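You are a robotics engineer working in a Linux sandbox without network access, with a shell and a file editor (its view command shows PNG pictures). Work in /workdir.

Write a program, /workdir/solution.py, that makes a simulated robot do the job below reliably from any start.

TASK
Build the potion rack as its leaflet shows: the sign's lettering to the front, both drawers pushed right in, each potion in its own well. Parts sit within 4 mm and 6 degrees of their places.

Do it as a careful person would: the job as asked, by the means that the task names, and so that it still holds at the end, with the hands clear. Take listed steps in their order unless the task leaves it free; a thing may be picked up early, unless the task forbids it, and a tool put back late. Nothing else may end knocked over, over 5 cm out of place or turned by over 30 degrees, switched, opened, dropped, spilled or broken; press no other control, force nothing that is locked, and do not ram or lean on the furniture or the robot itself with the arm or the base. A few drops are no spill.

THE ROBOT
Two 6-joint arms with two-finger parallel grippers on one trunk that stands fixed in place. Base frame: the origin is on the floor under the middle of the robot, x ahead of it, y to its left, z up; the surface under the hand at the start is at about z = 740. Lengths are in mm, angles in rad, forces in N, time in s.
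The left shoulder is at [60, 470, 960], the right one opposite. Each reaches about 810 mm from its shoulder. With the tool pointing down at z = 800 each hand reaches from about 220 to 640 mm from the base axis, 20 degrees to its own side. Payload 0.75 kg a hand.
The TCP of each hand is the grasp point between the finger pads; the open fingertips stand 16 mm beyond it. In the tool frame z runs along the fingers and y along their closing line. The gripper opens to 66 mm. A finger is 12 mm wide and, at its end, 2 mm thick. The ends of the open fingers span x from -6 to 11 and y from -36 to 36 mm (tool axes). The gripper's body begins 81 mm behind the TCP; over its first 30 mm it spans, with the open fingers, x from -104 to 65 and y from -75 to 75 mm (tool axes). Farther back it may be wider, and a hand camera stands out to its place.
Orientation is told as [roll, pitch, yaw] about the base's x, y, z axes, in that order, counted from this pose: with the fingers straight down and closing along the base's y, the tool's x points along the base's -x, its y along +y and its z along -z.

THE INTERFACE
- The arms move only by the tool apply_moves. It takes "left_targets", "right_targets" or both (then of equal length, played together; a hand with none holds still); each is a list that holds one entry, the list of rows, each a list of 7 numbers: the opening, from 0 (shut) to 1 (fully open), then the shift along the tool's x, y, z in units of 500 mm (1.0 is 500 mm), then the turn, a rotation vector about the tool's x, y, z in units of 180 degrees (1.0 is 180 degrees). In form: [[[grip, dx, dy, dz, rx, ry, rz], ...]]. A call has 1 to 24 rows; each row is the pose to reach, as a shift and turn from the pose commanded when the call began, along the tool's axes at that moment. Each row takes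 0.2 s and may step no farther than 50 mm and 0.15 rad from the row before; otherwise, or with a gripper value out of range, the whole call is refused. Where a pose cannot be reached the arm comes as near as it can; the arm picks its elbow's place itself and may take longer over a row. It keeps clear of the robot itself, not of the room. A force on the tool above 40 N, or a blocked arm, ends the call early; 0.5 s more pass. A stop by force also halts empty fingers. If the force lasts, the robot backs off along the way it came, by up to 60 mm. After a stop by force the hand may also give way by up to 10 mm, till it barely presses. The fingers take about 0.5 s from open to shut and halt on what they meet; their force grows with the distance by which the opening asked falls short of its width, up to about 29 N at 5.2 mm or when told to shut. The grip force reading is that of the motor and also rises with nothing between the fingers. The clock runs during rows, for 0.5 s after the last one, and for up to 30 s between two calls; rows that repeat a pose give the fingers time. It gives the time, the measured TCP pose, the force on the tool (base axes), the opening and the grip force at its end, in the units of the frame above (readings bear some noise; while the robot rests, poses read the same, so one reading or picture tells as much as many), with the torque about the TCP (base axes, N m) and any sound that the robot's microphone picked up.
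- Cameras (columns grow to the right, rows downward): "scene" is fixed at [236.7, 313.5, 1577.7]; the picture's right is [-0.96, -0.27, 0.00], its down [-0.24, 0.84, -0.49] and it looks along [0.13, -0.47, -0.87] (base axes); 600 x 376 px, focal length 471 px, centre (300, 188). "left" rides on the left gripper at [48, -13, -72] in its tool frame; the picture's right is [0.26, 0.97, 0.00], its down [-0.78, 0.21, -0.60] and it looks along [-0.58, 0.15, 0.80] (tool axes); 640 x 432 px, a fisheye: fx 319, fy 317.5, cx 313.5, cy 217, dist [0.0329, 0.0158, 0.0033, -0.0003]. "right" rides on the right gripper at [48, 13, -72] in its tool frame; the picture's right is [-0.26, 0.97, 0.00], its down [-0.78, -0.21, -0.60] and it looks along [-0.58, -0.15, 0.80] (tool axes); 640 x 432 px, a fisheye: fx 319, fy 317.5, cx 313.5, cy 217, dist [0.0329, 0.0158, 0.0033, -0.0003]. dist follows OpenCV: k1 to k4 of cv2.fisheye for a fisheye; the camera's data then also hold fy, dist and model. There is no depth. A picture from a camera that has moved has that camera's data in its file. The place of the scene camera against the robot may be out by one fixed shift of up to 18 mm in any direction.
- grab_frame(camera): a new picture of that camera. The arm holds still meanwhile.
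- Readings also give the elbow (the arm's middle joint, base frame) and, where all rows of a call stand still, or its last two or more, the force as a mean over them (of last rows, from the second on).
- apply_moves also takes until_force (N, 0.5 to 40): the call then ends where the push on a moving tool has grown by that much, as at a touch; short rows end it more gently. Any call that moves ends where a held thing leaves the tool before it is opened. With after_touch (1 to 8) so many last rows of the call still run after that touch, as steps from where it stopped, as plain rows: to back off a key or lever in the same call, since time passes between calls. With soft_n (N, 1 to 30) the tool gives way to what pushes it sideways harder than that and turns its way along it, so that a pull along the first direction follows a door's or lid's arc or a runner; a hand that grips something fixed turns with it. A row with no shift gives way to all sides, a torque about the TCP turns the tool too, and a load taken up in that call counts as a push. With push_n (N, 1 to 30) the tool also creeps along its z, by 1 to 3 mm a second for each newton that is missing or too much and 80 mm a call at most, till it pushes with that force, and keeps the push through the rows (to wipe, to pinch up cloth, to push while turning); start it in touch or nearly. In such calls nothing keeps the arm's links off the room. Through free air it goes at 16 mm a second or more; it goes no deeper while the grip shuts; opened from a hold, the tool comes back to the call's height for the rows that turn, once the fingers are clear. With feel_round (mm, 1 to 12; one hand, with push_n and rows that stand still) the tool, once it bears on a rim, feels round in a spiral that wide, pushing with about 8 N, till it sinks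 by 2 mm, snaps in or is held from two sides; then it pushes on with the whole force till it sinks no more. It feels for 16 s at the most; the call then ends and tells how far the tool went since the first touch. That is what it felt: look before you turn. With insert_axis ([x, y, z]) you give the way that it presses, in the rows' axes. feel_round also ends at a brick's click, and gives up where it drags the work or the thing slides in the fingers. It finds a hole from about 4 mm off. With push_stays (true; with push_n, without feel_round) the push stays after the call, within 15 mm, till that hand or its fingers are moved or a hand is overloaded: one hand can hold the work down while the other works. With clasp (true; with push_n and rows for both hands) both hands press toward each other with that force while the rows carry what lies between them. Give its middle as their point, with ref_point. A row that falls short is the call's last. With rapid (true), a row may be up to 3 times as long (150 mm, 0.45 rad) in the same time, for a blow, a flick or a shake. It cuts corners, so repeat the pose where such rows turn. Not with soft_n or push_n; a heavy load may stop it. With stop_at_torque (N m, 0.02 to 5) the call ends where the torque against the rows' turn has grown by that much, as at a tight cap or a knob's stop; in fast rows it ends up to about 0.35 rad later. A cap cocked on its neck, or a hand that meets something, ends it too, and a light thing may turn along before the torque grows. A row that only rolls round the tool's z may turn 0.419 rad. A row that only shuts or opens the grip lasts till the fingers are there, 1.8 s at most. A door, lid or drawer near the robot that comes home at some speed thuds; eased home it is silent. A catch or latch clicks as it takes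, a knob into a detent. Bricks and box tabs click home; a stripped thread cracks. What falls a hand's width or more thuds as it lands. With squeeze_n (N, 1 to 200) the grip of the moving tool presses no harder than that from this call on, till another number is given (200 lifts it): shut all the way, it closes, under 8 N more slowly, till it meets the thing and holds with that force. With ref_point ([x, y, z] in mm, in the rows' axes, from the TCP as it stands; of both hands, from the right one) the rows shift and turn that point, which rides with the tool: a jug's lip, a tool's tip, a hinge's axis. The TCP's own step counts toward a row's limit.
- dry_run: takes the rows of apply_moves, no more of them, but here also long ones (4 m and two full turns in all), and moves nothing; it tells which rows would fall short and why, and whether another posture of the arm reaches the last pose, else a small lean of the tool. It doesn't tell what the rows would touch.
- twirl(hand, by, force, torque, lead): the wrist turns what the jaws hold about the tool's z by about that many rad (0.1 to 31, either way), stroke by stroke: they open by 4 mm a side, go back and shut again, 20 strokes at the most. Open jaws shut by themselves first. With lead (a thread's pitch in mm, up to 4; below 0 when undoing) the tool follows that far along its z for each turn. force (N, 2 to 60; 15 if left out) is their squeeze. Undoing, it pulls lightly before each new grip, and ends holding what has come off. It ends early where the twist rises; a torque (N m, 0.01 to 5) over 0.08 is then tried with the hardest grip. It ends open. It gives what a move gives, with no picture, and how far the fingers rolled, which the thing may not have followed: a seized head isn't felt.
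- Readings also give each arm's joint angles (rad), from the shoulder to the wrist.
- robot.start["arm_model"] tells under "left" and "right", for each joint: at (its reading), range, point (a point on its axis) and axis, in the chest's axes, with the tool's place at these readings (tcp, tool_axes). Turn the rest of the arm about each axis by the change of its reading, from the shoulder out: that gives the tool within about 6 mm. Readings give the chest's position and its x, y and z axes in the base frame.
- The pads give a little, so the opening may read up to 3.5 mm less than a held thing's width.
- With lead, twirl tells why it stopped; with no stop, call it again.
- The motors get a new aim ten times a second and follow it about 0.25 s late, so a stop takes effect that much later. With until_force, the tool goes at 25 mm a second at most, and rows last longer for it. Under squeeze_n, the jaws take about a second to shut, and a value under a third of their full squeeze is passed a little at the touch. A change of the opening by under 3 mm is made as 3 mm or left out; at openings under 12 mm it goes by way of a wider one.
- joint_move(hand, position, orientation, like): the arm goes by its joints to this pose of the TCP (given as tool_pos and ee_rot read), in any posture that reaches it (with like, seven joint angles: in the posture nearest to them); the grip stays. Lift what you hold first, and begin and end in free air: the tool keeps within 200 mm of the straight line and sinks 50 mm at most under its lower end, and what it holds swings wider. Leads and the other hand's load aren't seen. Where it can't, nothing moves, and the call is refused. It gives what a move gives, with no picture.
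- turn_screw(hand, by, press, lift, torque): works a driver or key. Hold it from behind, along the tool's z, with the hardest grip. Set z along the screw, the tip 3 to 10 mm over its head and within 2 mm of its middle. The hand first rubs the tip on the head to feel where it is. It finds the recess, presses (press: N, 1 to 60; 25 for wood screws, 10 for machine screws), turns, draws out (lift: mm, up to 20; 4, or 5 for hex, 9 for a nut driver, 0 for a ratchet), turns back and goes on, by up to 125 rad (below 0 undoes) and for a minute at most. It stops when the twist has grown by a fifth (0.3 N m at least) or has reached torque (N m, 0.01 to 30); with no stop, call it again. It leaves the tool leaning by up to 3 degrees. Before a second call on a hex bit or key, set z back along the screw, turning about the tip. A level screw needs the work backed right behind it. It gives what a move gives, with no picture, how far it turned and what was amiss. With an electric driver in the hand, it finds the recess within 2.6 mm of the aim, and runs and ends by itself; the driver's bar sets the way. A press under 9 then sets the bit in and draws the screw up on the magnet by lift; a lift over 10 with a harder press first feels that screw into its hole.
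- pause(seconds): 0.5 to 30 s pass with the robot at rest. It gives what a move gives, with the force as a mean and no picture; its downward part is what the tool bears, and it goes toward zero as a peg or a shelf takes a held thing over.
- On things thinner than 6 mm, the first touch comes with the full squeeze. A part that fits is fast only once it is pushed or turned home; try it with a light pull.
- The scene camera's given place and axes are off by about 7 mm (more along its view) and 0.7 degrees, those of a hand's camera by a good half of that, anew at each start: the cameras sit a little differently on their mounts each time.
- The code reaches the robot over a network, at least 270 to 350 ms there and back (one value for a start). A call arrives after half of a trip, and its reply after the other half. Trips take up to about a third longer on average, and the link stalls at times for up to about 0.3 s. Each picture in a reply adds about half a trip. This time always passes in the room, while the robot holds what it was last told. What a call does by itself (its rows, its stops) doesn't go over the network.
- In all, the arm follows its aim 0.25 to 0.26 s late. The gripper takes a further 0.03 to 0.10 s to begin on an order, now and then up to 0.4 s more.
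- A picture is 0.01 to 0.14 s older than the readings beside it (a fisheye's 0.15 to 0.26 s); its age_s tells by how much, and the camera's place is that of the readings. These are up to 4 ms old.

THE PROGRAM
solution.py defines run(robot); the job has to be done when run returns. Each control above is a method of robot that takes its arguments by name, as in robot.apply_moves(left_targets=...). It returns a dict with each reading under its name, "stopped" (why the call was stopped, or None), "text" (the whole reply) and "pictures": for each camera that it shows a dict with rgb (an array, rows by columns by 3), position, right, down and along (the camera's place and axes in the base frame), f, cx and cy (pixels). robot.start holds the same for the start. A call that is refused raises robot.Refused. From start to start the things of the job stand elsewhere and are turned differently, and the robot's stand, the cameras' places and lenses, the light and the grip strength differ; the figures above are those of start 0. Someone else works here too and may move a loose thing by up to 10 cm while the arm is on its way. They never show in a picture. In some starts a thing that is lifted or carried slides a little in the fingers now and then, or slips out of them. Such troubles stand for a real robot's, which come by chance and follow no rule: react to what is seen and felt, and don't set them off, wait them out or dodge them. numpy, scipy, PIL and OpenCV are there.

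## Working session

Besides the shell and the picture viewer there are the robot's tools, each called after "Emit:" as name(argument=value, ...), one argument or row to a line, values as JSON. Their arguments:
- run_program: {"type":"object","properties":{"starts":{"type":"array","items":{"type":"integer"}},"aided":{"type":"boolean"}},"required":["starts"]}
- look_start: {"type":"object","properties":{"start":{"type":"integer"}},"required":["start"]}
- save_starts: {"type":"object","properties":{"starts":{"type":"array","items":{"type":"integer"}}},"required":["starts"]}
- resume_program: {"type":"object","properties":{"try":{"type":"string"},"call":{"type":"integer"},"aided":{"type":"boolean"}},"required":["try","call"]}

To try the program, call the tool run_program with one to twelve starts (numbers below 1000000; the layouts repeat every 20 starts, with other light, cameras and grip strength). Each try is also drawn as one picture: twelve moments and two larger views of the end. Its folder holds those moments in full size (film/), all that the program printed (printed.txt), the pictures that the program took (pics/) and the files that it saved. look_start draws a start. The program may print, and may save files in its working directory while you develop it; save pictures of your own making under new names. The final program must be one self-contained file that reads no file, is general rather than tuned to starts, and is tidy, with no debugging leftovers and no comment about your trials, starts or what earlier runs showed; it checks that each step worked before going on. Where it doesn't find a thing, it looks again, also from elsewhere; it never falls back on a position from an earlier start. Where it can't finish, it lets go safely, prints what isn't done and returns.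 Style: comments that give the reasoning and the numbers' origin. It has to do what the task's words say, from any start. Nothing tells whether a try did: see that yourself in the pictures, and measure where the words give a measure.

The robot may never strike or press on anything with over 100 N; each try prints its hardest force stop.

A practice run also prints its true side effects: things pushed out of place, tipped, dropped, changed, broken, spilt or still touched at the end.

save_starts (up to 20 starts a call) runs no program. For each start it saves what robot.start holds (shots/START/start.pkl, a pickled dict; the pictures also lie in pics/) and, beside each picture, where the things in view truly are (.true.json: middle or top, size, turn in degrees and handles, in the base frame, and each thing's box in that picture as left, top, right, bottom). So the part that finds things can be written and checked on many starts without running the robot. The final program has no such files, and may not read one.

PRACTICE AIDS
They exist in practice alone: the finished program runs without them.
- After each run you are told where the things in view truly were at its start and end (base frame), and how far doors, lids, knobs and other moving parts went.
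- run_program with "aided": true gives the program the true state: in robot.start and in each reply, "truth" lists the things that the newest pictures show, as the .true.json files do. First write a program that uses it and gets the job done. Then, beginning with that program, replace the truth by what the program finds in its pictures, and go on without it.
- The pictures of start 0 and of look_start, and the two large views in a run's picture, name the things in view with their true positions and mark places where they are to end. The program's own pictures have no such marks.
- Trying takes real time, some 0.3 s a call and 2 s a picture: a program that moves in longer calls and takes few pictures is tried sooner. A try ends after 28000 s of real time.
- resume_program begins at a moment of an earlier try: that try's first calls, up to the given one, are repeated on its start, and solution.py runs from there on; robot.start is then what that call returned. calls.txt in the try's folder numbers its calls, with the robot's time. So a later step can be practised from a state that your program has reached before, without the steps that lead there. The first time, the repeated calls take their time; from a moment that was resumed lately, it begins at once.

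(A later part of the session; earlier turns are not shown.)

```bash
cd /workdir; cat src/c_vision.py src/d_arm.py
```

```text
from b_shapes import *

# ----------------------------------------------------------------------------
# Fitting the shapes to pictures
# ----------------------------------------------------------------------------


def spread(mm, degrees, frame=np.eye(4)):
    """The covariance of a twist from its standard deviations along and about the axes of a frame."""
    effect = twist_map(frame) * np.concatenate([np.ones(3) * mm, np.ones(3) * degrees * DEG])
    return effect @ effect.T


class Body:
    """A frame that rides on its parent (or stands in the base frame), perhaps with a shape.

    doubt is the covariance of its pose, as a twist in its own axes; None holds it fixed.
    """

    def __init__(self, name, local, shape=None, parent=None, doubt=None):
        self.name, self.local, self.shape, self.parent, self.doubt = name, local, shape, parent, doubt

    @property
    def pose(self):
        return self.local if self.parent is None else self.parent.pose @ self.local

    def put(self, where, parent, doubt):
        self.local = where if parent is None else inv(parent.pose) @ where
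        self.parent, self.doubt = parent, doubt

    def chain(self):
        return [self] + ([] if self.parent is None else self.parent.chain())


def camera_pose(picture):
    return pose(picture["position"], squared_up(np.column_stack([picture[axis] for axis in ("right", "down", "along")])))


def tones(rgb):
    """Log brightness and two log colour ratios: light and colour cast only shift them."""
    red, green, blue = np.moveaxis(np.log(np.asarray(rgb, np.float32) + 10), -1, 0)
    return np.stack([(red + green + blue) / 3, red - green, green - blue], -1)


GAMMA = 1.5  # with this exponent, tabs and their slots measure the same from both sides
TONES = tones(list(COLOURS.values()))  # material, (facing up, upright), tone
TONE_SPREAD = np.array([[0.22, 0.07, 0.10], [0.38, 0.13, 0.20]])  # upright faces take on the colours round them
TONE_SLACK = np.array([2.2 if "potion" in name else 1.5 if name in ("slot", "hole", "well", "purple") else 1.0
                       for name in COLOURS])


def expected_tones(materials, upward):
    share = np.clip(upward, 0, 1)[:, None]
    mean = TONES[materials, 0] * share + TONES[materials, 1] * (1 - share)
    return mean, (TONE_SPREAD[0] * share + TONE_SPREAD[1] * (1 - share)) * TONE_SLACK[materials, None]


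def likeness(tone, mean, deviation):
    """1 for the expected colour, falling off slowly enough to forgive shadows and gloss."""
    return 1 / (1 + (((tone - mean) / deviation) ** 2).sum(-1) / 9) ** 2


class View:
    """One picture with its lens and the body of its camera (x right, y down, z along)."""

    def __init__(self, picture, camera, cast=(0, 0, 0)):
        self.camera, self.cast = camera, np.array(cast, float)
        # The lens blurs light, not grey values: edges are only unbiased with the gamma undone.
        self.light = cv2.GaussianBlur(np.asarray(picture["rgb"], np.float32) ** GAMMA, (0, 0), 0.6)
        self.rgb = self.light ** (1 / GAMMA)
        self.focal = np.array([picture["f"], picture.get("fy", picture["f"])])
        self.centre = np.array([picture["cx"], picture["cy"]])
        self.bend = np.array([1, *picture["dist"]]) if picture.get("model") == "fisheye" else None
        self.size = np.array(self.rgb.shape[1::-1])

    def _radius(self, angle):
        if self.bend is None:
            return np.tan(np.minimum(angle, 1.5))
        return angle * np.polyval(self.bend[::-1], angle ** 2)

    def project(self, points):
        """Pixels of points that are given in the camera's frame."""
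        off_axis = np.hypot(points[..., 0], points[..., 1]) + 1e-9
        scale = self._radius(np.arctan2(off_axis, points[..., 2])) / off_axis
        return points[..., :2] * scale[..., None] * self.focal + self.centre

    def pixels(self, points):
        return self.project(apply(inv(self.camera.pose), points))

    def rays(self, pixels):
        """Unit rays through pixels, in the base frame."""
        flat = (pixels - self.centre) / self.focal
        radius = np.linalg.norm(flat, axis=-1, keepdims=True) + 1e-9
        angles = np.linspace(0, 1.45, 600)
        angle = np.interp(radius, self._radius(angles), angles)
        return np.concatenate([flat / radius * np.sin(angle), np.cos(angle)], -1) @ self.camera.pose[:3, :3].T

    def shows(self, pixels, border=4):
        """The fisheye's corners are black beyond 1.13 focal lengths from the centre."""
        inside = ((pixels > border) & (pixels < self.size - 1 - border)).all(-1)
        return inside & (np.linalg.norm((pixels - self.centre) / self.focal, axis=-1) < 1.11)

    def sample(self, pixels):
        grid = np.asarray(pixels, np.float32).reshape(-1, pixels.shape[-2], 2)
        colours = cv2.remap(self.light, grid, None, cv2.INTER_LINEAR, borderMode=cv2.BORDER_REPLICATE)
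        return colours.reshape(*pixels.shape[:-1], 3)

    def render(self, bodies, pixels):
        """What the model shows at pixels: depth, body, material, upward part of the normal, roughness."""
        rays, eye = self.rays(pixels), self.camera.pose[:3, 3]
        depth, upward = np.full(len(rays), np.inf), np.zeros(len(rays))
        owner, material, rough = np.full(len(rays), -1), np.full(len(rays), -1), np.zeros(len(rays), bool)
        for index, body in enumerate(bodies):
            where, shape = body.pose, body.shape
            to_middle = apply(where, shape.middle) - eye
            slack = to_middle @ to_middle - shape.radius ** 2
            near = np.flatnonzero(rays @ to_middle > (np.sqrt(slack) if slack > 0 else -np.inf))
            if len(near):
                reach, solid, normal = shape.cast(apply(inv(where), eye), rays[near] @ where[:3, :3])
                nearer = reach < depth[near]
                near, solid = near[nearer], solid[nearer]
                depth[near], owner[near], upward[near] = reach[nearer], index, normal[nearer] @ where[2, :3]
                material[near], rough[near] = shape.materials[solid], shape.is_rough[solid]
        return depth, owner, material, upward, rough


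class Edges:
    """The model's edge points that a view should show, and the colours expected on their two sides."""

    BESIDE = 2.0  # px: far enough from an edge to be clear of its blur

    def __init__(self, view, bodies, measured):
        self.view, self.bodies = view, bodies
        eye = view.camera.pose[:3, 3]
        found = []
        for index, body in enumerate(bodies):
            if body in measured:
                shape, where = body.shape, body.pose
                to_eye = apply(inv(where), eye) - shape.points
                first, second = ((normal * to_eye).sum(1) > 0 for normal in shape.normals)
                crease = (shape.normals[0] * shape.normals[1]).sum(1) < 0.6
                keep = np.flatnonzero((first != second) | (first & crease))
                found.append(np.column_stack([np.full(len(keep), index), keep, apply(where, shape.points[keep]),
                                              shape.tangents[keep] @ where[:3, :3].T]))
        found = np.vstack(found)
        pixels = view.pixels(found[:, 2:5])
        along = view.pixels(found[:, 2:5] + 0.1 * found[:, 5:]) - pixels
        # Points closer together than a pixel, or off the picture, tell nothing.
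        keep = view.shows(pixels) & (np.linalg.norm(along, axis=1) > 0.03)
        found, pixels, along = found[keep], pixels[keep], unit(along[keep])
        across = along[:, ::-1] * (1, -1)

        offsets = np.array([-self.BESIDE - 0.6, -0.25, 0.25, self.BESIDE + 0.6])
        beside = pixels + offsets[:, None, None] * across
        depth, _, material, upward, rough = (a.reshape(4, -1) for a in view.render(bodies, beside.reshape(-1, 2)))
        mean, deviation = (a.reshape(4, -1, 3) for a in expected_tones(material.ravel(), upward.ravel()))
        known = material >= 0
        mean[~known] = 0
        # An edge counts where it is in plain sight, has some contrast, and no second edge runs close by.
        step = np.linalg.norm((mean[2] - mean[1]) / TONE_SPREAD[0], axis=1)
        other = np.linalg.norm((mean[[0, 3]] - mean[[1, 2]]) / TONE_SPREAD[0], axis=2).max(0)
        distance = np.linalg.norm(found[:, 2:5] - eye, axis=1)
        keep = (depth[1:3].max(0) > distance - 1.5) & ~rough.any(0) & (step > 1) & (other < 0.5 * step)
        keep &= np.abs(depth[1:3] - distance).min(0) < 6
        self.owner, self.index = found[keep, 0].astype(int), found[keep, 1].astype(int)
        self.pixels, self.along, self.across = pixels[keep], along[keep], across[keep]
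        self.mean, self.deviation, self.known = mean[::3, keep], deviation[::3, keep], known[::3, keep]
        self.material, self.upward, self.contrast = material[::3, keep], upward[::3, keep], step[keep]
        # The shapes are good to about 0.25 mm, which is more than a pixel for what is near the lens.
        self.slack = np.hypot(1, 0.25 * view.focal[0] / distance[keep])

    def points(self):
        points = np.zeros((len(self.owner), 3))
        for index in np.unique(self.owner):
            body, mine = self.bodies[index], self.owner == index
            points[mine] = apply(body.pose, body.shape.points[self.index[mine]])
        return points

    def offsets(self):
        """How far across the edge each point has moved since it was first projected, in px."""
        return ((self.view.pixels(self.points()) - self.pixels) * self.across).sum(1)

    def jacobian(self, unknowns):
        """The offsets' change with the twists of the unknown bodies."""
        points, view = self.points(), self.view
        gradient = ((view.pixels(points + 0.01 * np.eye(3)[:, None]) - view.pixels(points)) * self.across).sum(2).T * 100
        result = np.zeros((len(points), 6 * len(unknowns)))
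        for column, unknown in enumerate(unknowns):
            carries = np.array([unknown in body.chain() for body in self.bodies])[self.owner]
            sign = carries[:, None] - float(unknown in view.camera.chain())
            where = unknown.pose
            twist = np.hstack([gradient @ where[:3, :3], np.cross(points - where[:3, 3], gradient) @ where[:3, :3]])
            result[:, 6 * column:6 * column + 6] = sign * twist
        return result

    def search(self, reach):
        """Scores every half pixel within reach of each point as the place of its edge."""
        pad = int(2 * self.BESIDE)
        steps = np.arange(-2 * reach - pad, 2 * reach + pad + 1) / 2
        line = self.pixels[:, None] + steps[:, None] * self.across[:, None]
        colours = sum(self.view.sample(line + k * self.along[:, None]) for k in (-1.2, 0, 1.2)) / 3
        tone = tones(colours ** (1 / GAMMA)) - self.view.cast
        sides = tone[:, :-2 * pad], tone[:, 2 * pad:]
        score = 1.0
        for own, other in (0, 1), (1, 0):
            # Against an unknown background, any colour will do but the thing's own.
            fits = likeness(sides[own], self.mean[own][:, None], self.deviation[own][:, None])
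            differs = 1 - 0.8 * likeness(sides[own], sides[other], 2 * TONE_SPREAD[0])
            score = score * np.where(self.known[own][:, None], fits, differs)
        seen, wanted = (sides[1] - sides[0]) / TONE_SPREAD[0], (self.mean[1] - self.mean[0]) / TONE_SPREAD[0]
        agree = np.clip((unit(seen) * unit(wanted)[:, None]).sum(2), 0, 1)
        strength = (seen ** 2).sum(2)
        score = np.sqrt(score) * np.where(self.known.all(0)[:, None], agree, 1) * strength / (strength + 0.5)

        # The edge itself is where the colour changes fastest.
        change = colours[:, pad + 2:2 - pad] - colours[:, pad - 2:-pad - 2]
        slope = np.linalg.norm(change, axis=2)
        before, here, after = slope[:, :-2], slope[:, 1:-1], slope[:, 2:]
        peak = (here > before) & (here >= after) & self.view.shows(line[:, pad + 1:-pad - 1])
        self.places = steps[pad + 1:-pad - 1] + 0.25 * (after - before) / np.maximum(2 * here - before - after, 1e-6)
        self.scores = np.where(peak, score[:, 1:-1], 0)
        self.sides = [side[:, 1:-1] for side in sides]

    def match(self, offsets, blur):
        """The best candidate near each offset: its place, its weight and its index."""
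        blur = np.maximum(blur, 0.75 * self.slack)[:, None]
        weight = self.scores * np.exp(-0.5 * np.minimum(((self.places - offsets[:, None]) / blur) ** 2, 50))
        best = weight.argmax(1)
        rows = np.arange(len(best))
        return self.places[rows, best], weight[rows, best] / (weight[rows, best] + 0.15), best

    def worth(self, blur):
        """A table of what it is worth to move each point by each half-pixel step."""
        kernel = np.exp(-0.5 * (np.arange(-int(6 * blur), int(6 * blur) + 1) / (2 * blur)) ** 2)
        return np.log1p(np.minimum(cv2.filter2D(self.scores, -1, kernel[None], borderType=cv2.BORDER_CONSTANT), 1) / 0.3)

    def balance(self):
        """Learns the picture's brightness and colour cast from the faces beside well-matched edges."""
        _, weight, best = self.match(self.offsets(), 1.0)
        seen = np.stack([side[np.arange(len(best)), best] for side in self.sides])
        use = self.known & (self.upward > 0.7) & (weight > 0.4) & (TONE_SLACK[self.material] == 1)
        use &= self.material != MATERIAL["black"]
        if use.sum() > 30:
            self.view.cast += np.median((seen - self.mean)[use], axis=0)


class Fit:
    """Moves the doubtful bodies until the model's edges lie on those of the pictures."""

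    NOISE = 1.0  # px; neighbouring points err alike, so this is several times one point's scatter

    def __init__(self, views, bodies, measured):
        self.views, self.bodies, self.measured = views, bodies, measured
        chains = [link for body in [*measured, *(view.camera for view in views)] for link in body.chain()]
        self.unknowns = [body for body in dict.fromkeys(chains) if body.doubt is not None]
        self.priors = [body.local.copy() for body in self.unknowns]
        size = 6 * len(self.unknowns)
        self.prior_doubt = np.zeros((size, size))
        for k, body in enumerate(self.unknowns):
            self.prior_doubt[6 * k:6 * k + 6, 6 * k:6 * k + 6] = body.doubt + spread(1e-3, 1e-3)
        self.prior_weight = np.linalg.inv(self.prior_doubt)
        self.doubt = self.prior_doubt
        self.random = np.random.default_rng(0)

    def run(self):
        reach = self._look(self.prior_doubt)
        if reach > 5:
            self._explore(self.prior_doubt, reach)
            self._look(reach=max(6, reach // 3))
            self._explore(self.prior_doubt / 9, max(6, reach // 3))
        self._settle(3.0, 2.0, 1.5, 1.0)
        for edges in self.edges:
            edges.balance()
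        self._look(reach=5)
        self._settle(1.5, 1.0, 0.8, 0.7)
        return self

    def undo(self):
        for body, prior in zip(self.unknowns, self.priors):
            body.local = prior.copy()

    def _departure(self):
        return np.concatenate([to_twist(inv(prior) @ body.local) for body, prior in zip(self.unknowns, self.priors)])

    def _move(self, step):
        for k, body in enumerate(self.unknowns):
            body.local = body.local @ from_twist(step[6 * k:6 * k + 6])

    def _look(self, doubt=None, reach=None):
        self.edges = [Edges(view, self.bodies, self.measured) for view in self.views]
        self.edges = [edges for edges in self.edges if len(edges.owner)]
        if reach is None:
            jacobians = [edges.jacobian(self.unknowns) for edges in self.edges]
            wander = np.concatenate([np.sqrt(((j @ doubt) * j).sum(1)) for j in jacobians] + [[1.0]])
            reach = int(np.clip(3 * np.percentile(wander, 90), 5, 60))
        for edges in self.edges:
            edges.search(reach)
        return reach

    def _explore(self, doubt, reach):
        """Cross-entropy search, which does not get caught on the nearest edge as the fine fit would."""
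        if not self.edges:
            return
        jacobian = np.vstack([edges.jacobian(self.unknowns) for edges in self.edges])
        rows = np.unique(np.linspace(0, len(jacobian) - 1, 500).astype(int))
        jacobian, departure = jacobian[rows], self._departure()
        mean = np.zeros(len(doubt))
        for blur in np.geomspace(max(reach / 8, 1.5), 1.2, 4):
            table = np.vstack([edges.worth(blur) for edges in self.edges])[rows]
            table[:, [0, -1]] = 0
            for _ in range(3):
                steps = mean + self.random.standard_normal((700, len(mean))) @ np.linalg.cholesky(doubt).T
                columns = np.clip(2 * steps @ jacobian.T + table.shape[1] / 2, 0, table.shape[1] - 1).astype(int)
                total = departure + steps
                value = table[np.arange(len(rows)), columns].sum(1) - ((total @ self.prior_weight) * total).sum(1)
                best = steps[np.argsort(-value)[:50]]
                doubt = 0.75 * (best - mean).T @ (best - mean) / len(best) + 0.2 * doubt
                mean = best.mean(0)
        self._move(mean)

    def _settle(self, *blurs):
        for blur in blurs:
            normal, pull = self.prior_weight.copy(), -self.prior_weight @ self._departure()
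            for edges in self.edges:
                offsets, jacobian = edges.offsets(), edges.jacobian(self.unknowns)
                places, weight, _ = edges.match(offsets, blur)
                weighted = jacobian.T * weight / (self.NOISE * edges.slack) ** 2
                normal += weighted @ jacobian
                pull += weighted @ (places - offsets)
            self.doubt = np.linalg.inv(normal)
            self._move(self.doubt @ pull)

    def support(self, *bodies):
        """How many of these bodies' edge points should show, and the share that was found. Faint ones count less."""
        expected = found = 0.0
        for edges in self.edges:
            mine = np.isin(edges.owner, [self.bodies.index(body) for body in bodies if body in self.bodies])
            weight = mine * np.minimum(edges.contrast / 4, 1) ** 2
            expected += weight.sum()
            found += weight @ (edges.match(edges.offsets(), 0.8)[1] > 0.45)
        return round(expected), found / max(expected, 1)

    def doubt_of(self, body):
        k = 6 * self.unknowns.index(body)
        return self.doubt[k:k + 6, k:k + 6]

    def confirms(self, body):
        """A part in place has two thirds of its edge points or more; chance gives a quarter."""
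        count, share = self.support(body)
        return count >= 10 and share > 0.45
from c_vision import *

# ----------------------------------------------------------------------------
# One arm: where its hand truly is, and how to bring it somewhere
# ----------------------------------------------------------------------------

OPENING = 66.0
FINGER_SHAPES = {side: Shape(*finger_solids(side=side), spacing=1.5) for side in (-1, 1)}


class Mishap(Exception):
    """A step didn't go as planned. The job then takes stock and tries again."""


class PoseError:
    """A Kalman filter for the difference between the hand's true pose and the one read from the motors.

    Its state: the joints' offsets (6), their give under the arm's weight (6), a shift of the shoulder (3)
    and a twist of the hand (6) that holds only near the posture of the last look.
    """

    PRIOR = np.concatenate([np.array([1.2, 1.5, 1.5, 3, 3, 3, 0, 2, 2, 3, 3, 3]) * DEG, [6, 6, 4],
                            [2, 2, 2], [0.5 * DEG] * 3]) ** 2
    NEAR = 0.5  # rad: over such a change of posture the local twist is forgotten

    def __init__(self, kinematics):
        self.kinematics = kinematics
        self.state, self.doubt, self.last = np.zeros(21), np.diag(self.PRIOR), np.zeros(6)

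    def _levers(self, q):
        """The hand's lever about each joint against gravity, in arm lengths."""
        points, axes, tool = self.kinematics.frames(q)
        return (np.cross(apply(tool, (-15, 0, -110)) - points, -EZ) * axes).sum(1) / (600, 600, 400, 200, 200, 200)

    def _kept(self, q):
        return np.concatenate([np.ones(15), np.full(6, np.exp(-0.5 * ((q - self.last) ** 2).sum() / self.NEAR ** 2))])

    def true_pose(self, q):
        state = self.state * self._kept(q)
        return (shift(*state[12:15]) @ self.kinematics.tool(q + state[:6] + state[6:12] * self._levers(q))
                @ from_twist(state[15:]))

    def joints_for(self, tool):
        """The joint readings at which the hand truly has this pose."""
        q = self.last
        for _ in range(4):
            state = self.state * self._kept(q)
            q = (self.kinematics.joints(shift(*-state[12:15]) @ tool @ inv(from_twist(state[15:])))
                 - state[:6] - state[6:12] * self._levers(q))
        return q

    def _spread(self, q):
        kept, jacobian = self._kept(q), self.kinematics.jacobian(q + self.state[:6])
        doubt = self.doubt * np.outer(kept, kept) + np.diag(self.PRIOR * (1 - kept ** 2))
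        doubt[15:, 15:] += spread(0.5, 0.12)  # the readings' noise
        shoulder = np.vstack([self.kinematics.tool(q)[:3, :3].T, np.zeros((3, 3))])
        return doubt, np.hstack([jacobian, jacobian * self._levers(q), shoulder, np.eye(6)])

    def doubt_at(self, q):
        doubt, effect = self._spread(q)
        return effect @ doubt @ effect.T

    def learn(self, q, tool, tool_doubt):
        """Takes in the outcome of a fit that began from true_pose(q) and doubt_at(q)."""
        doubt, effect = self._spread(q)
        before = effect @ doubt @ effect.T
        gain = doubt @ effect.T @ np.linalg.inv(before)
        self.state, self.last = self.state * self._kept(q), q
        for _ in range(3):
            self.state = self.state + gain @ to_twist(inv(self.true_pose(q)) @ tool)
        self.doubt = doubt - gain @ (before - tool_doubt) @ gain.T


class Arm:
    # Measured in free air, for each joint, in rad: the command leads the reading by LEAD_UP while the angle
    # grows and by LEAD_DOWN while it shrinks. The shoulder's large figure is the arm's weight at 480 mm.
    LEAD_UP = np.array([3, -3.5, 4, 4, 6, 3.5]) / 1000
    LEAD_DOWN = np.array([-3, -40, -14, -3, -6, -4]) / 1000
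    STIFFNESS = np.array([120, 165, 180, 70, 120, 20]) * 1000.0  # N mm / rad, from pressing on the board

    def __init__(self, robot, name):
        self.robot, self.name = robot, name
        self.kinematics = Kinematics(robot.start["arm_model"][name], robot.start["chest position"])
        self.error = PoseError(self.kinematics)
        self.hand = Body(name + " hand", np.eye(4), Shape([], palm_solids(self.kinematics.hand_sign)))
        self.fingers = [Body(name + " finger", np.eye(4), FINGER_SHAPES[side], self.hand) for side in (-1, 1)]
        self.note(robot.start)
        self.camera = Body(name + " camera", inv(self.read) @ camera_pose(robot.start["pictures"][name]), None, self.hand)
        self.opening, self.held, self.grasp = OPENING, None, None
        self.heading, self.trim = np.zeros(6), np.zeros((2, 6))
        self.aim, self.aim_is_exact = self.read, False

    @property
    def bodies(self):
        return [self.hand, *self.fingers]

    def note(self, reply):
        axes = Rotation.from_euler("xyz", reply[self.name + "_ee_rot"]).as_matrix() @ FINGERS_DOWN
        self.read = pose(reply[self.name + "_tool_pos"], axes)
        self.q = self.kinematics.joints(self.read)
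        self.width, self.force = reply[self.name + "_width"], np.array(reply[self.name + "_wrist_force"])
        self.hand.local = self.error.true_pose(self.q)
        self.set_fingers(self.width)

    def set_fingers(self, width):
        for side, finger in zip((-1, 1), self.fingers):
            finger.local = shift(y=side * width / 2)

    def _lead(self, q):
        """What the command must be ahead of the reading to get the joints through their friction."""
        lever = np.linalg.norm((self.kinematics.tool(q)[:3, 3] - self.kinematics.shoulder)[:2])
        down = self.LEAD_DOWN * (1, 0.25 + 0.75 * lever / 480, 1, 1, 1, 1) + self.trim[0]
        return down + (self.LEAD_UP + self.trim[1] - down) * (self.heading + 1) / 2

    def _send(self, aims):
        """Plays the aims as rows, 24 to a call."""
        while aims:
            rows = [[self.opening / OPENING, *(to_twist(inv(self.aim) @ aim) / (500, 500, 500, np.pi, np.pi, np.pi)).tolist()]
                    for aim in aims[:24]]
            reply = self.robot.apply_moves(**{self.name + "_targets": [rows]})
            self.note(reply)
            if reply["stopped"]:
                self.aim, self.aim_is_exact = self.read, False
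                raise Mishap(f"the {self.name} arm was stopped: {reply['stopped']}")
            self.aim, aims = aims[:24][-1], aims[24:]

    def resync(self):
        """Rows count from the commanded pose, which isn't told; a joint move on the spot sets it. Needs free air."""
        if not self.aim_is_exact:
            aim = self.kinematics.tool(self.q + self._lead(self.q))
            angles = Rotation.from_matrix(aim[:3, :3] @ FINGERS_DOWN).as_euler("xyz")
            try:
                self.note(self.robot.joint_move(hand=self.name, position=aim[:3, 3].tolist(), orientation=angles.tolist(),
                                                like=np.insert(self.q, 2, 0).tolist()))
                self.aim, self.aim_is_exact = aim, True
            except self.robot.Refused:
                pass  # the leads' trim makes up for it until the next chance

    def play(self, postures, force=None, rest=1):
        """Goes through the postures, one to a row. With force (N, base frame) it leans on what is in its way."""
        aims, previous = [], self.q
        for q in postures:
            if force is None:
                self.heading = np.clip(self.heading + (q - previous) / 0.002, -1, 1)
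            previous, lead = q, self._lead(q)
            if force is not None:
                lead = lead + self.kinematics.jacobian(q)[:3].T @ (force @ self.kinematics.tool(q)[:3, :3]) / self.STIFFNESS
            aim, last = self.kinematics.tool(q + lead), (aims or [self.aim])[-1]
            steps = int(max(np.divide(apart(last, aim), (45, 8)))) + 1  # a row may step 50 mm and 8.6 degrees
            aims += [between(last, aim, (k + 1) / steps) for k in range(steps)]
        self._send(aims + aims[-1:] * rest)

    def line(self, target, step=20.0):
        """Postures along the straight line to a true pose, step mm (or a third as many degrees) apart."""
        steps = int(max(np.divide(apart(self.hand.pose, target), (step, step / 3)))) + 1
        return [self.error.joints_for(between(self.hand.pose, target, (k + 1) / steps)) for k in range(steps)]

    def move(self, target, step=20.0):
        """A straight move through free air; what it misses by trims the leads."""
        postures = self.line(target, step)
        self.play(postures)
        miss = np.clip(postures[-1] - self.q, -0.015, 0.015)
        self.trim = np.clip(self.trim + miss * (0.35 + 0.2 * np.outer((-1, 1), self.heading)), -0.025, 0.025)

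    def settle(self, target, mm=1.0, degrees=0.6, tries=5):
        for _ in range(tries):
            if max(np.divide(apart(self.hand.pose, target), (mm, degrees))) < 1:
                break
            self.move(target)

    def give(self, direction):
        """How far the fingertips yield to a push along a direction, in mm/N."""
        levers = self.kinematics.jacobian(self.q)[:3].T @ (direction @ self.read[:3, :3])
        return (levers ** 2 / self.STIFFNESS).sum()

    def grip(self, opening):
        self.opening = opening
        self._send([self.aim] * 3)
```

```bash
cd /workdir; cat src/e_bench.py src/f_plan.py src/g_route.py
```

```text
from d_arm import *

# ----------------------------------------------------------------------------
# What stands on the bench, and looking at it
# ----------------------------------------------------------------------------

SHAPES = {"side": Shape(side_solids()), "divider": Shape(divider_solids()), "tread": Shape(tread_solids()),
          "sign": Shape(sign_solids()), "drawer": Shape(drawer_solids()), "plinth": Shape(plinth_solids()),
          "board": Shape(*board_solids()), "surroundings": Shape([], surroundings_solids()),
          **{name: Shape(potion_solids(name), spacing=2.5) for name in COLOURS if "potion" in name}}


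class Part(Body):
    """A part of the kit. drift is how far it may stray between two looks, as a covariance."""

    def __init__(self, name):
        super().__init__(name, np.eye(4), SHAPES[name])
        self.kind, self.drift, self.place = name.split()[-1], None, None

    def lay(self, where, mm, degrees):
        """It lies on something level, so its height and tilt are known best."""
        level = inv(where) @ shift(*apply(where, self.shape.middle))
        self.put(where, None, spread((mm, mm, mm / 3), (degrees / 3, degrees / 3, degrees), level))
        self.drift = spread((0.25, 0.25, 0.05), (0.1, 0.1, 0.25), level)

    def relabel(self, twin):
        """Takes as its frame another one in which it looks the same."""
        self.local = self.local @ twin
        effect = twist_map(inv(twin))
        self.doubt, self.drift = effect @ self.doubt @ effect.T, effect @ self.drift @ effect.T

    def keep_to_place(self):
        """A part that has been built in can only be within its play; that makes it a landmark, too."""
        home, play = self.place.plinth.pose @ self.place.local, self.place.play
        stray = np.clip(to_twist(inv(home) @ self.pose), -play, play)
        self.put(home @ from_twist(stray), None, np.diag(play / 2.5) ** 2)

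    def attach(self, hand, tool, pinch):
        """Between flat pads it can slide and turn, but hardly tilt."""
        self.local, self.parent = inv(tool), hand
        self.doubt = spread((2, 0.5, 2), (1.5, 3, 1.5), tool @ shift(*pinch))
        self.drift = spread((1, 0.2, 1), (0.6, 2, 0.6), tool @ shift(*pinch))


class Bench:
    def __init__(self, robot):
        self.robot = robot
        self.arms = [Arm(robot, "left"), Arm(robot, "right")]
        self.casts = {}
        # The plinth is the anchor: all other poses, the hands' too, are measured against it.
        self.plinth = Body("plinth", np.eye(4), SHAPES["plinth"])
        self.board = Body("board", np.eye(4), SHAPES["board"], self.plinth)
        self.surroundings = Body("surroundings", np.eye(4), SHAPES["surroundings"], self.plinth)
        self.parts = []

    def other(self, arm):
        return self.arms[1 - self.arms.index(arm)]

    def obstacles(self, but=None):
        return [body for body in [*self.things, self.surroundings] if body is not but]

    @property
    def things(self):
        return [self.board, self.plinth, *self.parts]

    @property
    def bodies(self):
        return self.things + [body for arm in self.arms for body in arm.bodies]

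    def calibrate_camera(self, arm, picture):
        """The fingers' outlines tell how the camera sits on its mount."""
        arm.camera.doubt = spread(2.5, 0.3)
        Fit([View(picture, arm.camera)], arm.fingers, arm.fingers).run()
        arm.camera.doubt = None

    def view(self, arm, picture=None):
        if picture is None:
            picture = self.robot.grab_frame(camera=arm.name)["pictures"][arm.name]
        return View(picture, arm.camera, self.casts.get(arm, np.zeros(3)))

    def fit(self, arm, view):
        """Fits the hand, the board (loose by 1 mm against the plinth) and all parts to a picture of that hand."""
        self.board.local, self.board.doubt = np.eye(4), spread((0.7, 0.7, 0), (0, 0, 0.3))
        arm.hand.local, arm.hand.doubt = arm.error.true_pose(arm.q), arm.error.doubt_at(arm.q)
        fit = Fit([view], self.bodies, self.things).run()
        arm.hand.doubt = None
        return fit

    def keep(self, arm, fit):
        arm.error.learn(arm.q, arm.hand.local, fit.doubt_of(arm.hand))
        self.casts[arm] = fit.views[0].cast
        for part in self.parts:
            part.doubt = fit.doubt_of(part) + part.drift
            if part.place:
                part.keep_to_place()

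    def look(self, arm, part=None):
        """Takes a picture and learns from it. Tells whether it shows the part about where it was expected."""
        view = self.view(arm)
        fit = self.fit(arm, view)
        if part and not fit.confirms(part):
            before, doubt = fit.priors[fit.unknowns.index(part)], part.doubt
            part.local, part.doubt = before, 16 * part.drift + spread(3, 3, shift(*part.shape.middle))
            if Fit([view], self.bodies, [part]).run().confirms(part):
                part.doubt = 4 * part.drift + spread(1, 1)
                fit = self.fit(arm, view)
            else:
                part.local, part.doubt = before, doubt
                return False
        self.keep(arm, fit)
        return True
from e_bench import *

# ----------------------------------------------------------------------------
# Grasps, clearances and paths
# ----------------------------------------------------------------------------

PINCH = np.array([4.4, 0, 11])  # the middle of the patch with which the fingertips hold, in the tool's frame
FAR = 25.0  # gaps beyond this aren't worked out


def gap(shape, where, other, other_where):
    """The distance between two shapes; below 0 where they overlap."""
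    relative, least = inv(other_where) @ where, FAR
    if np.linalg.norm(apply(relative, shape.middle) - other.middle) < shape.radius + other.radius + FAR:
        for a, b, a_in_b in (shape, other, relative), (other, shape, inv(relative)):
            points = apply(a_in_b, a.wires)
            points = points[((points > b.low - FAR) & (points < b.high + FAR)).all(1)]
            least = min(least, b.gaps(points).min(initial=FAR))
    return least


@functools.lru_cache(None)
def hand_shape(hand_sign, opening):
    fingers = [moved(shift(y=side * opening / 2), solid) for side in (-1, 1) for solid in sum(finger_solids(side=side), [])]
    return Shape([], fingers + palm_solids(hand_sign))


class Grasp:
    """The tool's pose in a part's frame. flaw rates it for carrying, seating_flaw for fitting the part in."""

    def __init__(self, tool, width, flaw, seating_flaw):
        self.tool, self.width, self.flaw, self.seating_flaw = tool, width, flaw, seating_flaw
        self.pinch = apply(tool, PINCH)
        self.wide, self.loose = int(min(width + 18, OPENING)), int(min(width + 10, OPENING))

    def fits(self, width):
        """The pads give, so the opening reads up to 3.5 mm less than the part's width."""
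        return max(self.width - 4, 0.6) < width < self.width + 2.5


# Where each kind of part can be pinched: the point, the closing line, the width, and the two flaws.
# Only one of the places that a part's symmetry makes alike is listed.
NEVER = np.inf
PINCHES = {
    "side": [((x, 0, z), EY, 8, flaw, seating) for x, z, flaw, seating in (
        (-42, 36, 0.6, 0.3), (-22, 38, 0.3, 0), (0, 55, 0, 0.5), (2, 78, 0, 1.5), (22, 50, 0, 0.3), (22, 76, 0, 1),
        (44, 40, 0.3, 0.6), (44, 70, 0.2, 1.5), (44, 105, 0.2, 6), (44, 138, 0.3, NEVER))]
    + [((44, 0, z), EX, 24, 2, NEVER) for z in (112, 135)],
    "divider": [((x, 0, z), EY, 8, 0, seating) for x, z, seating in ((0, 36, 0.3), (-12, 36, 0), (-24, 34, 0.2))]
    + [((0, 0, 31), EZ, 35, 3, NEVER), ((0, 0, 24), EZ, 49, 2, NEVER)],
    "tread": [((0, y, 8), EX, 42, y / 100, y / 25) for y in (0, 10, 20, 35)]
    + [((0, 66, 8), EX, 42, 0.8, NEVER), ((0, 76, 7), EZ, 14, 1, NEVER), ((-12, 0, 7), EZ, 14, 1, 3)],
    "sign": [((0, y, z), EX, 6, abs(y) / 80, abs(y) / 60) for y, z in ((0, 27), (-24, 26), (24, 26), (-48, 25), (48, 25), (-72, 22), (72, 22))]
    + [((0, y, 18), EZ, 36, 2, NEVER) for y in (-50, 0, 50)],
    "drawer": [((-19, 0, 21), EY, 56.4, 0.2, 0), ((6, 0, 21), EY, 56.4, 0, 3)]
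    + [((-27.5, y, 27), EX, 5, 0.5, 0.5) for y in (-15, 15)] + [((6, y, 23), EY, 3, 1, NEVER) for y in (-26.7, 26.7)],
    "potion": [((0, 0, 21), EY, 22, 0, 0), ((0, 0, 44), EY, 9.4, 1, 2)],
}
SYMMETRIES = {"divider": 2, "tread": 2, "potion": 24}  # turns about z that leave a part the same


@functools.lru_cache(None)
def grasps_of(name):
    """All ways of coming at the pinches, every 15 degrees, in which the hand clears the part itself."""
    found = []
    for point, across, width, flaw, seating_flaw in PINCHES[name.split()[-1]]:
        for angle, sign in itertools.product(np.arange(0, 360, 7.5 if name == 'tread' else 15), (1, -1)):
            along = rot(across * angle * DEG) @ np.roll(across, 1)
            tool = pose(point, np.column_stack([np.cross(sign * across, along), sign * across, along])) @ shift(*-PINCH)
            grasp = Grasp(tool, width, flaw, seating_flaw)
            room = min(gap(hand_shape(0, grasp.wide), tool @ shift(z=-back), SHAPES[name], np.eye(4)) for back in (0, 20, 45))
            if room > 4 and gap(hand_shape(0, int(width + 3)), tool, SHAPES[name], np.eye(4)) > 0.3:
                found.append(grasp)
    return found


def symmetries_of(name):
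    count = SYMMETRIES.get(name.split()[-1], 1)
    return [turn(EZ, 360 * k / count) for k in range(count)]


def posture_flaw(arm, tools):
    """Rates the postures for a stack of tool poses; infinite where the arm can't work in them."""
    tools = shift(*-arm.error.state[12:15]) @ tools
    q = arm.kinematics.joints(tools) - arm.error.state[:6]
    stretch, wrist = arm.kinematics.stretch(tools), q[..., 4] / DEG
    margin = np.minimum(q - arm.kinematics.limits[:, 0], arm.kinematics.limits[:, 1] - q).min(-1)
    # The arm is straight at 606 mm. A straight wrist is singular, and a folded one nears the forearm.
    flaw = (np.maximum(stretch - 555, 0) / 25) ** 2 + (np.maximum(45 - wrist, 0) / 12) ** 2
    flaw = flaw + (np.maximum(wrist - 92, 0) / 12) ** 2 + 0.1 * q[..., 3] ** 2 + 0.03 * q[..., 5] ** 2
    return np.where((stretch < 598) & (wrist > 22) & (wrist < 112) & (margin > 0.12), flaw, np.inf)


def crowding(arm, opening, tools, obstacles):
    """Rates how near the hand comes to the obstacles in these poses; infinite where it might touch."""
    shape, flaw = hand_shape(arm.kinematics.hand_sign, opening), 0.0
    for body in obstacles:
        where = body.pose
        least = min(gap(shape, tool, body.shape, where) for tool in tools)
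        if least < (2 if body.name in ("board", "plinth") else 3.5):
            return np.inf
        flaw += (max(12 - least, 0) / 5) ** 2 * (0.3 if body.name in ("board", "plinth") else 1)
    return flaw


def forearm_points(arm, q):
    points = arm.kinematics.frames(q + arm.error.state[:6])[0]
    return np.linspace(points[2], points[3], 8)


def room_at(bench, arm, q):
    """The least gap between the arm, with what it holds, and all else."""
    tool, other = arm.error.true_pose(q), bench.other(arm)
    moving = [(hand_shape(arm.kinematics.hand_sign, int(max(arm.opening, arm.width))), tool)]
    if arm.held:
        moving.append((arm.held.shape, tool @ arm.held.local))
    obstacles = bench.obstacles(arm.held) + other.bodies
    least = min(gap(*mover, body.shape, body.pose) for mover in moving for body in obstacles)
    # A forearm is taken as 40 mm in radius.
    own, others = forearm_points(arm, q), forearm_points(other, other.q)
    least = min([least, np.linalg.norm(own[:, None] - others, axis=2).min() - 80]
                + [shape.gaps(apply(inv(where), others)).min() - 40 for shape, where in moving]
                + [body.shape.gaps(apply(inv(body.pose), own)).min() - 40 for body in obstacles])
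    return least


def raised(arm, q, height):
    """The posture so much higher, drawn in toward the shoulder as far as the reach asks for."""
    tool = shift(z=height) @ arm.kinematics.tool(q)
    inward = unit((arm.kinematics.shoulder - apply(tool, (0, 0, -HAND))) * (1, 1, 0))
    for _ in range(30):
        if arm.kinematics.stretch(tool) > 590:
            tool = shift(*8 * inward) @ tool
    return arm.kinematics.joints(tool)


def plan_path(bench, arm, goal):
    """Postures, one to a row, that lead to the goal posture: straight if there is room, else over the top."""
    def spaced(*corners):
        path = []
        for a, b in zip(corners, corners[1:]):
            steps = int(np.abs((b - a) / (0.05, 0.05, 0.07, 0.1, 0.1, 0.12)).max()) + 1
            path.extend(np.linspace(a, b, steps + 1)[1:])
        return path

    def has_room(path, wanted):
        # Near its two ends, a path needn't have more room than the ends have.
        for k in random.permutation(len(path)):
            needed = min(wanted, ends[0] - 1 + 2 * k, ends[1] - 1 + 2 * (len(path) - 1 - k))
            if path[k][4] < 0.25 or room_at(bench, arm, path[k]) < needed:
                return False
        return True

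    random, start = np.random.default_rng(0), arm.q
    ends = room_at(bench, arm, start), room_at(bench, arm, goal)
    heights = sorted(itertools.product((0, 50, 110, 180), repeat=2), key=sum)
    for wanted, strays in (20, 0), (20, 1), (12, 0), (12, 3), (6, 3):
        for (first, last), _ in itertools.product(heights, range(max(strays, 1))):
            corners = [start] + [raised(arm, start, first)] * (first > 0) + [raised(arm, goal, last)] * (last > 0) + [goal]
            if strays:
                k = 1 + (first > 0)
                corners.insert(k, (corners[k - 1] + corners[k]) / 2 + random.normal((0, -0.3, 0, 0, 0, 0), (0.25, 0.2, 0.25, 0.4, 0.3, 0.7)))
            limits = arm.kinematics.limits
            if all(((q > limits[:, 0]) & (q < limits[:, 1])).all() for q in corners[1:]) and has_room(spaced(*corners), wanted):
                return spaced(*corners)
    return None
from f_plan import *

# ----------------------------------------------------------------------------
# Which hand takes a part how, and whether it has to change hands on the way
# ----------------------------------------------------------------------------

LIFT = 35.0  # clears the 12 mm rails and the 14 mm slots with room to spare
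STAND_OFF = 60.0  # from so far back along the fingers the camera has the whole pinch in view
STANDS_ALONE = ("tread", "drawer", "potion")


class Hold:
    """An arm with a grasp. The part is relabelled by twin, one of its symmetries; way is how it is fitted in."""

    def __init__(self, flaw, arm, grasp, twin=np.eye(4), way=None):
        self.flaw, self.arm, self.grasp, self.twin, self.way = flaw, arm, grasp, twin, way


def best_holds(bench, part, where, pairs, ways, opening):
    """For each pair of arm and grasp, the best twin and way at this pose of the part; best first.

    A way's steps are displacements, in the part's axes: the hand carries the part through them, and it
    comes or goes with open fingers at the last one.
    """
    obstacles, holds = bench.obstacles(part), []
    options = list(itertools.product(symmetries_of(part.name), ways))
    twins = np.array([twin for twin, _ in options])
    passing = np.array([[where @ step for step in way.steps] for _, way in options])
    backs = np.array([shift(z=-back) for back in (0, 25, STAND_OFF)])
    for arm, grasp in pairs:
        tools = twins @ grasp.tool
        carried = passing @ tools[:, None]
        free = carried[:, -1:] @ backs
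        flaws = posture_flaw(arm, np.concatenate([free, carried[:, :-1]], 1))
        flaws = (flaws.max(1) + flaws[:, 0]) / 2 + [way.flaw(arm, apply(twin, grasp.pinch)) for twin, way in options]
        best = Hold(np.inf, arm, grasp)
        for k in np.argsort(flaws)[:12]:
            if flaws[k] < best.flaw - 0.1:
                flaw = flaws[k] + crowding(arm, getattr(grasp, opening), free[k], obstacles)
                if flaw < best.flaw:
                    flaw += crowding(arm, int(grasp.width), carried[k, :-1], obstacles) / 2
                if flaw < best.flaw:
                    best = Hold(flaw, arm, grasp, *options[k])
        if best.flaw < np.inf:
            holds.append(best)
    return sorted(holds, key=lambda hold: hold.flaw)


class Upward:
    def __init__(self, where):
        self.steps = [inv(where) @ shift(z=LIFT) @ where, np.eye(4)]

    def flaw(self, arm, pinch):
        return 0.0


def pickups(bench, part, where, pairs=None):
    pairs = pairs or list(itertools.product(bench.arms, grasps_of(part.name)))
    holds = best_holds(bench, part, where, pairs, [Upward(where)], "wide")
    for hold in holds:
        hold.flaw += hold.grasp.flaw
    return sorted(holds, key=lambda hold: hold.flaw)


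def seatings(bench, part, place, pairs):
    pairs = [(arm, grasp) for arm, grasp in pairs if grasp.seating_flaw < NEVER]
    holds = best_holds(bench, part, place.pose, pairs, place.ways, "loose")
    for hold in holds:
        hold.flaw += hold.grasp.seating_flaw
    return sorted(holds, key=lambda hold: hold.flaw)


def meeting(bench, part, giver, taker, twin):
    """The best pose of the part in the air for passing it on, with its flaw; None if the hands would clash."""
    given, taken = giver.grasp.tool, twin @ taker.grasp.tool
    hands = [hand_shape(hold.arm.kinematics.hand_sign, hold.grasp.wide) for hold in (giver, taker)]
    room = min(gap(hands[0], given @ shift(z=-a), hands[1], taken @ shift(z=-b)) for a, b in ((0, 0), (25, 0), (0, 25)))
    if room < 12 or given[:3, 2] @ taken[:3, 2] > 0.45:
        return None
    # The hands come from their own sides. The turn about the line between them and the place are free.
    across = unit(given[:3, 2] - taken[:3, 2]) * giver.arm.kinematics.hand_sign
    other = unit(np.cross(across, np.roll(given[:3, 1], 1) + 0.1 * given[:3, 0]))
    centred = inv(pose((given[:3, 3] + taken[:3, 3]) / 2, np.column_stack([other, across, np.cross(other, across)])))
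    wheres = np.array([shift(x, y, z) @ turn(EX, roll) @ turn(EY, angle) @ centred
                       for x, y, z, roll, angle in itertools.product((300, 360, 420), (-60, 0, 60), (900, 950, 1000),
                                                                     (-25, 0, 25), range(0, 360, 30))])
    flaws = (wheres[:, 2, 3] - 900) / 500 + (max(20 - room, 0) / 5) ** 2
    for hold, tool in (giver, given), (taker, taken):
        flaws = flaws + np.maximum(*(posture_flaw(hold.arm, wheres @ tool @ shift(z=-back)) for back in (0, STAND_OFF)))
    for k in np.argsort(flaws)[:60]:
        moving = [(part.shape, wheres[k])] + [(hand, wheres[k] @ tool @ shift(z=-back))
                                              for hand, tool in zip(hands, (given, taken)) for back in (0, STAND_OFF)]
        if flaws[k] < np.inf and all(gap(*mover, body.shape, body.pose) >= FAR for mover in moving for body in bench.obstacles(part)):
            return flaws[k], wheres[k]
    return None


def free_spots(bench, part):
    """Upright poses on the board that leave the part well clear of all else, the handiest first."""
    yaws = {"tread": (0, 30, 60, 90, 120, 150), "drawer": (0, 60, -60)}.get(part.name, (0,))
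    spots = [bench.board.pose @ shift(x, y) @ turn(EZ, yaw)
             for x in range(-155, 0, 15) for y in range(-300, 301, 30) for yaw in yaws]
    spots.sort(key=lambda spot: np.hypot(spot[0, 3] - 330, spot[1, 3]))
    board = bench.board.shape
    for spot in spots:
        corners = apply(inv(bench.board.pose) @ spot, part.shape.corners)[:, :2]
        if ((corners > board.low[:2] + 3) & (corners < board.high[:2] - 3)).all() and all(
                gap(part.shape, spot, body.shape, body.pose) > 18 for body in bench.things[1:] if body is not part):
            if gap(part.shape, shift(z=4) @ spot, board, bench.board.pose) > 3.9:
                yield spot


class Route:
    """The next moves for a part: its first hold, then straight to its seat, to the other hand or to a spot."""

    def __init__(self, flaw, first, seat=None, taker=None, meeting=None, spot=None):
        self.flaw, self.first, self.seat, self.taker, self.meeting, self.spot = flaw, first, seat, taker, meeting, spot


def plan_route(bench, part, place):
    everything = list(itertools.product(bench.arms, grasps_of(part.name)))
    holder = next((arm for arm in bench.arms if arm.held is part), None)
    firsts = [Hold(0.0, holder, holder.grasp)] if holder else pickups(bench, part, part.pose)
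    seats = seatings(bench, part, place, everything + ([(holder, holder.grasp)] if holder else []))
    seat_of = {(seat.arm, seat.grasp): seat for seat in seats}
    routes = [Route(first.flaw + seat_of[first.arm, first.grasp].flaw, first, seat=seat_of[first.arm, first.grasp])
              for first in firsts if (first.arm, first.grasp) in seat_of]
    best = min(routes, key=lambda route: route.flaw, default=Route(np.inf, None))
    upright = holder or part.pose[2, 2] > 0.9

    # Setting a part down is safer than passing it through the air, so it counts as the smaller flaw.
    if firsts and seats and upright and part.name.split()[-1] in STANDS_ALONE and best.flaw > firsts[0].flaw + seats[0].flaw + 3:
        few = [[hold for arm in bench.arms for hold in [h for h in holds if h.arm is arm][:8]] for holds in (firsts, seats)]
        for spot in itertools.islice(free_spots(bench, part), 30):
            legs = []
            for holds in few:
                before = {(hold.arm, hold.grasp): hold for hold in holds}
                legs.append(min(((there.flaw + before[there.arm, there.grasp].flaw, before[there.arm, there.grasp], there)
                                 for there in pickups(bench, part, spot, list(before))), key=lambda leg: leg[0], default=(np.inf,)))
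            if legs[0][0] + legs[1][0] + 3 < best.flaw:
                best = Route(legs[0][0] + legs[1][0] + 3, legs[0][1], spot=spot @ legs[0][2].twin)

    pairs = sorted(((first.flaw + seat.flaw + 4, k, n) for k, first in enumerate(firsts[:150]) for n, seat in enumerate(seats)
                    if first.arm is not seat.arm))
    twins, met = symmetries_of(part.name), 0
    for flaw, k, n in pairs[:3000]:
        for twin in twins[::max(len(twins) // 4, 1)] if flaw < best.flaw and met < 25 else ():
            found = meeting(bench, part, firsts[k], seats[n], twin)
            met += found is not None
            if found and flaw + found[0] < best.flaw:
                best = Route(flaw + found[0], firsts[k], taker=Hold(0.0, seats[n].arm, seats[n].grasp, twin), meeting=found[1])
    return best if best.first else None
```

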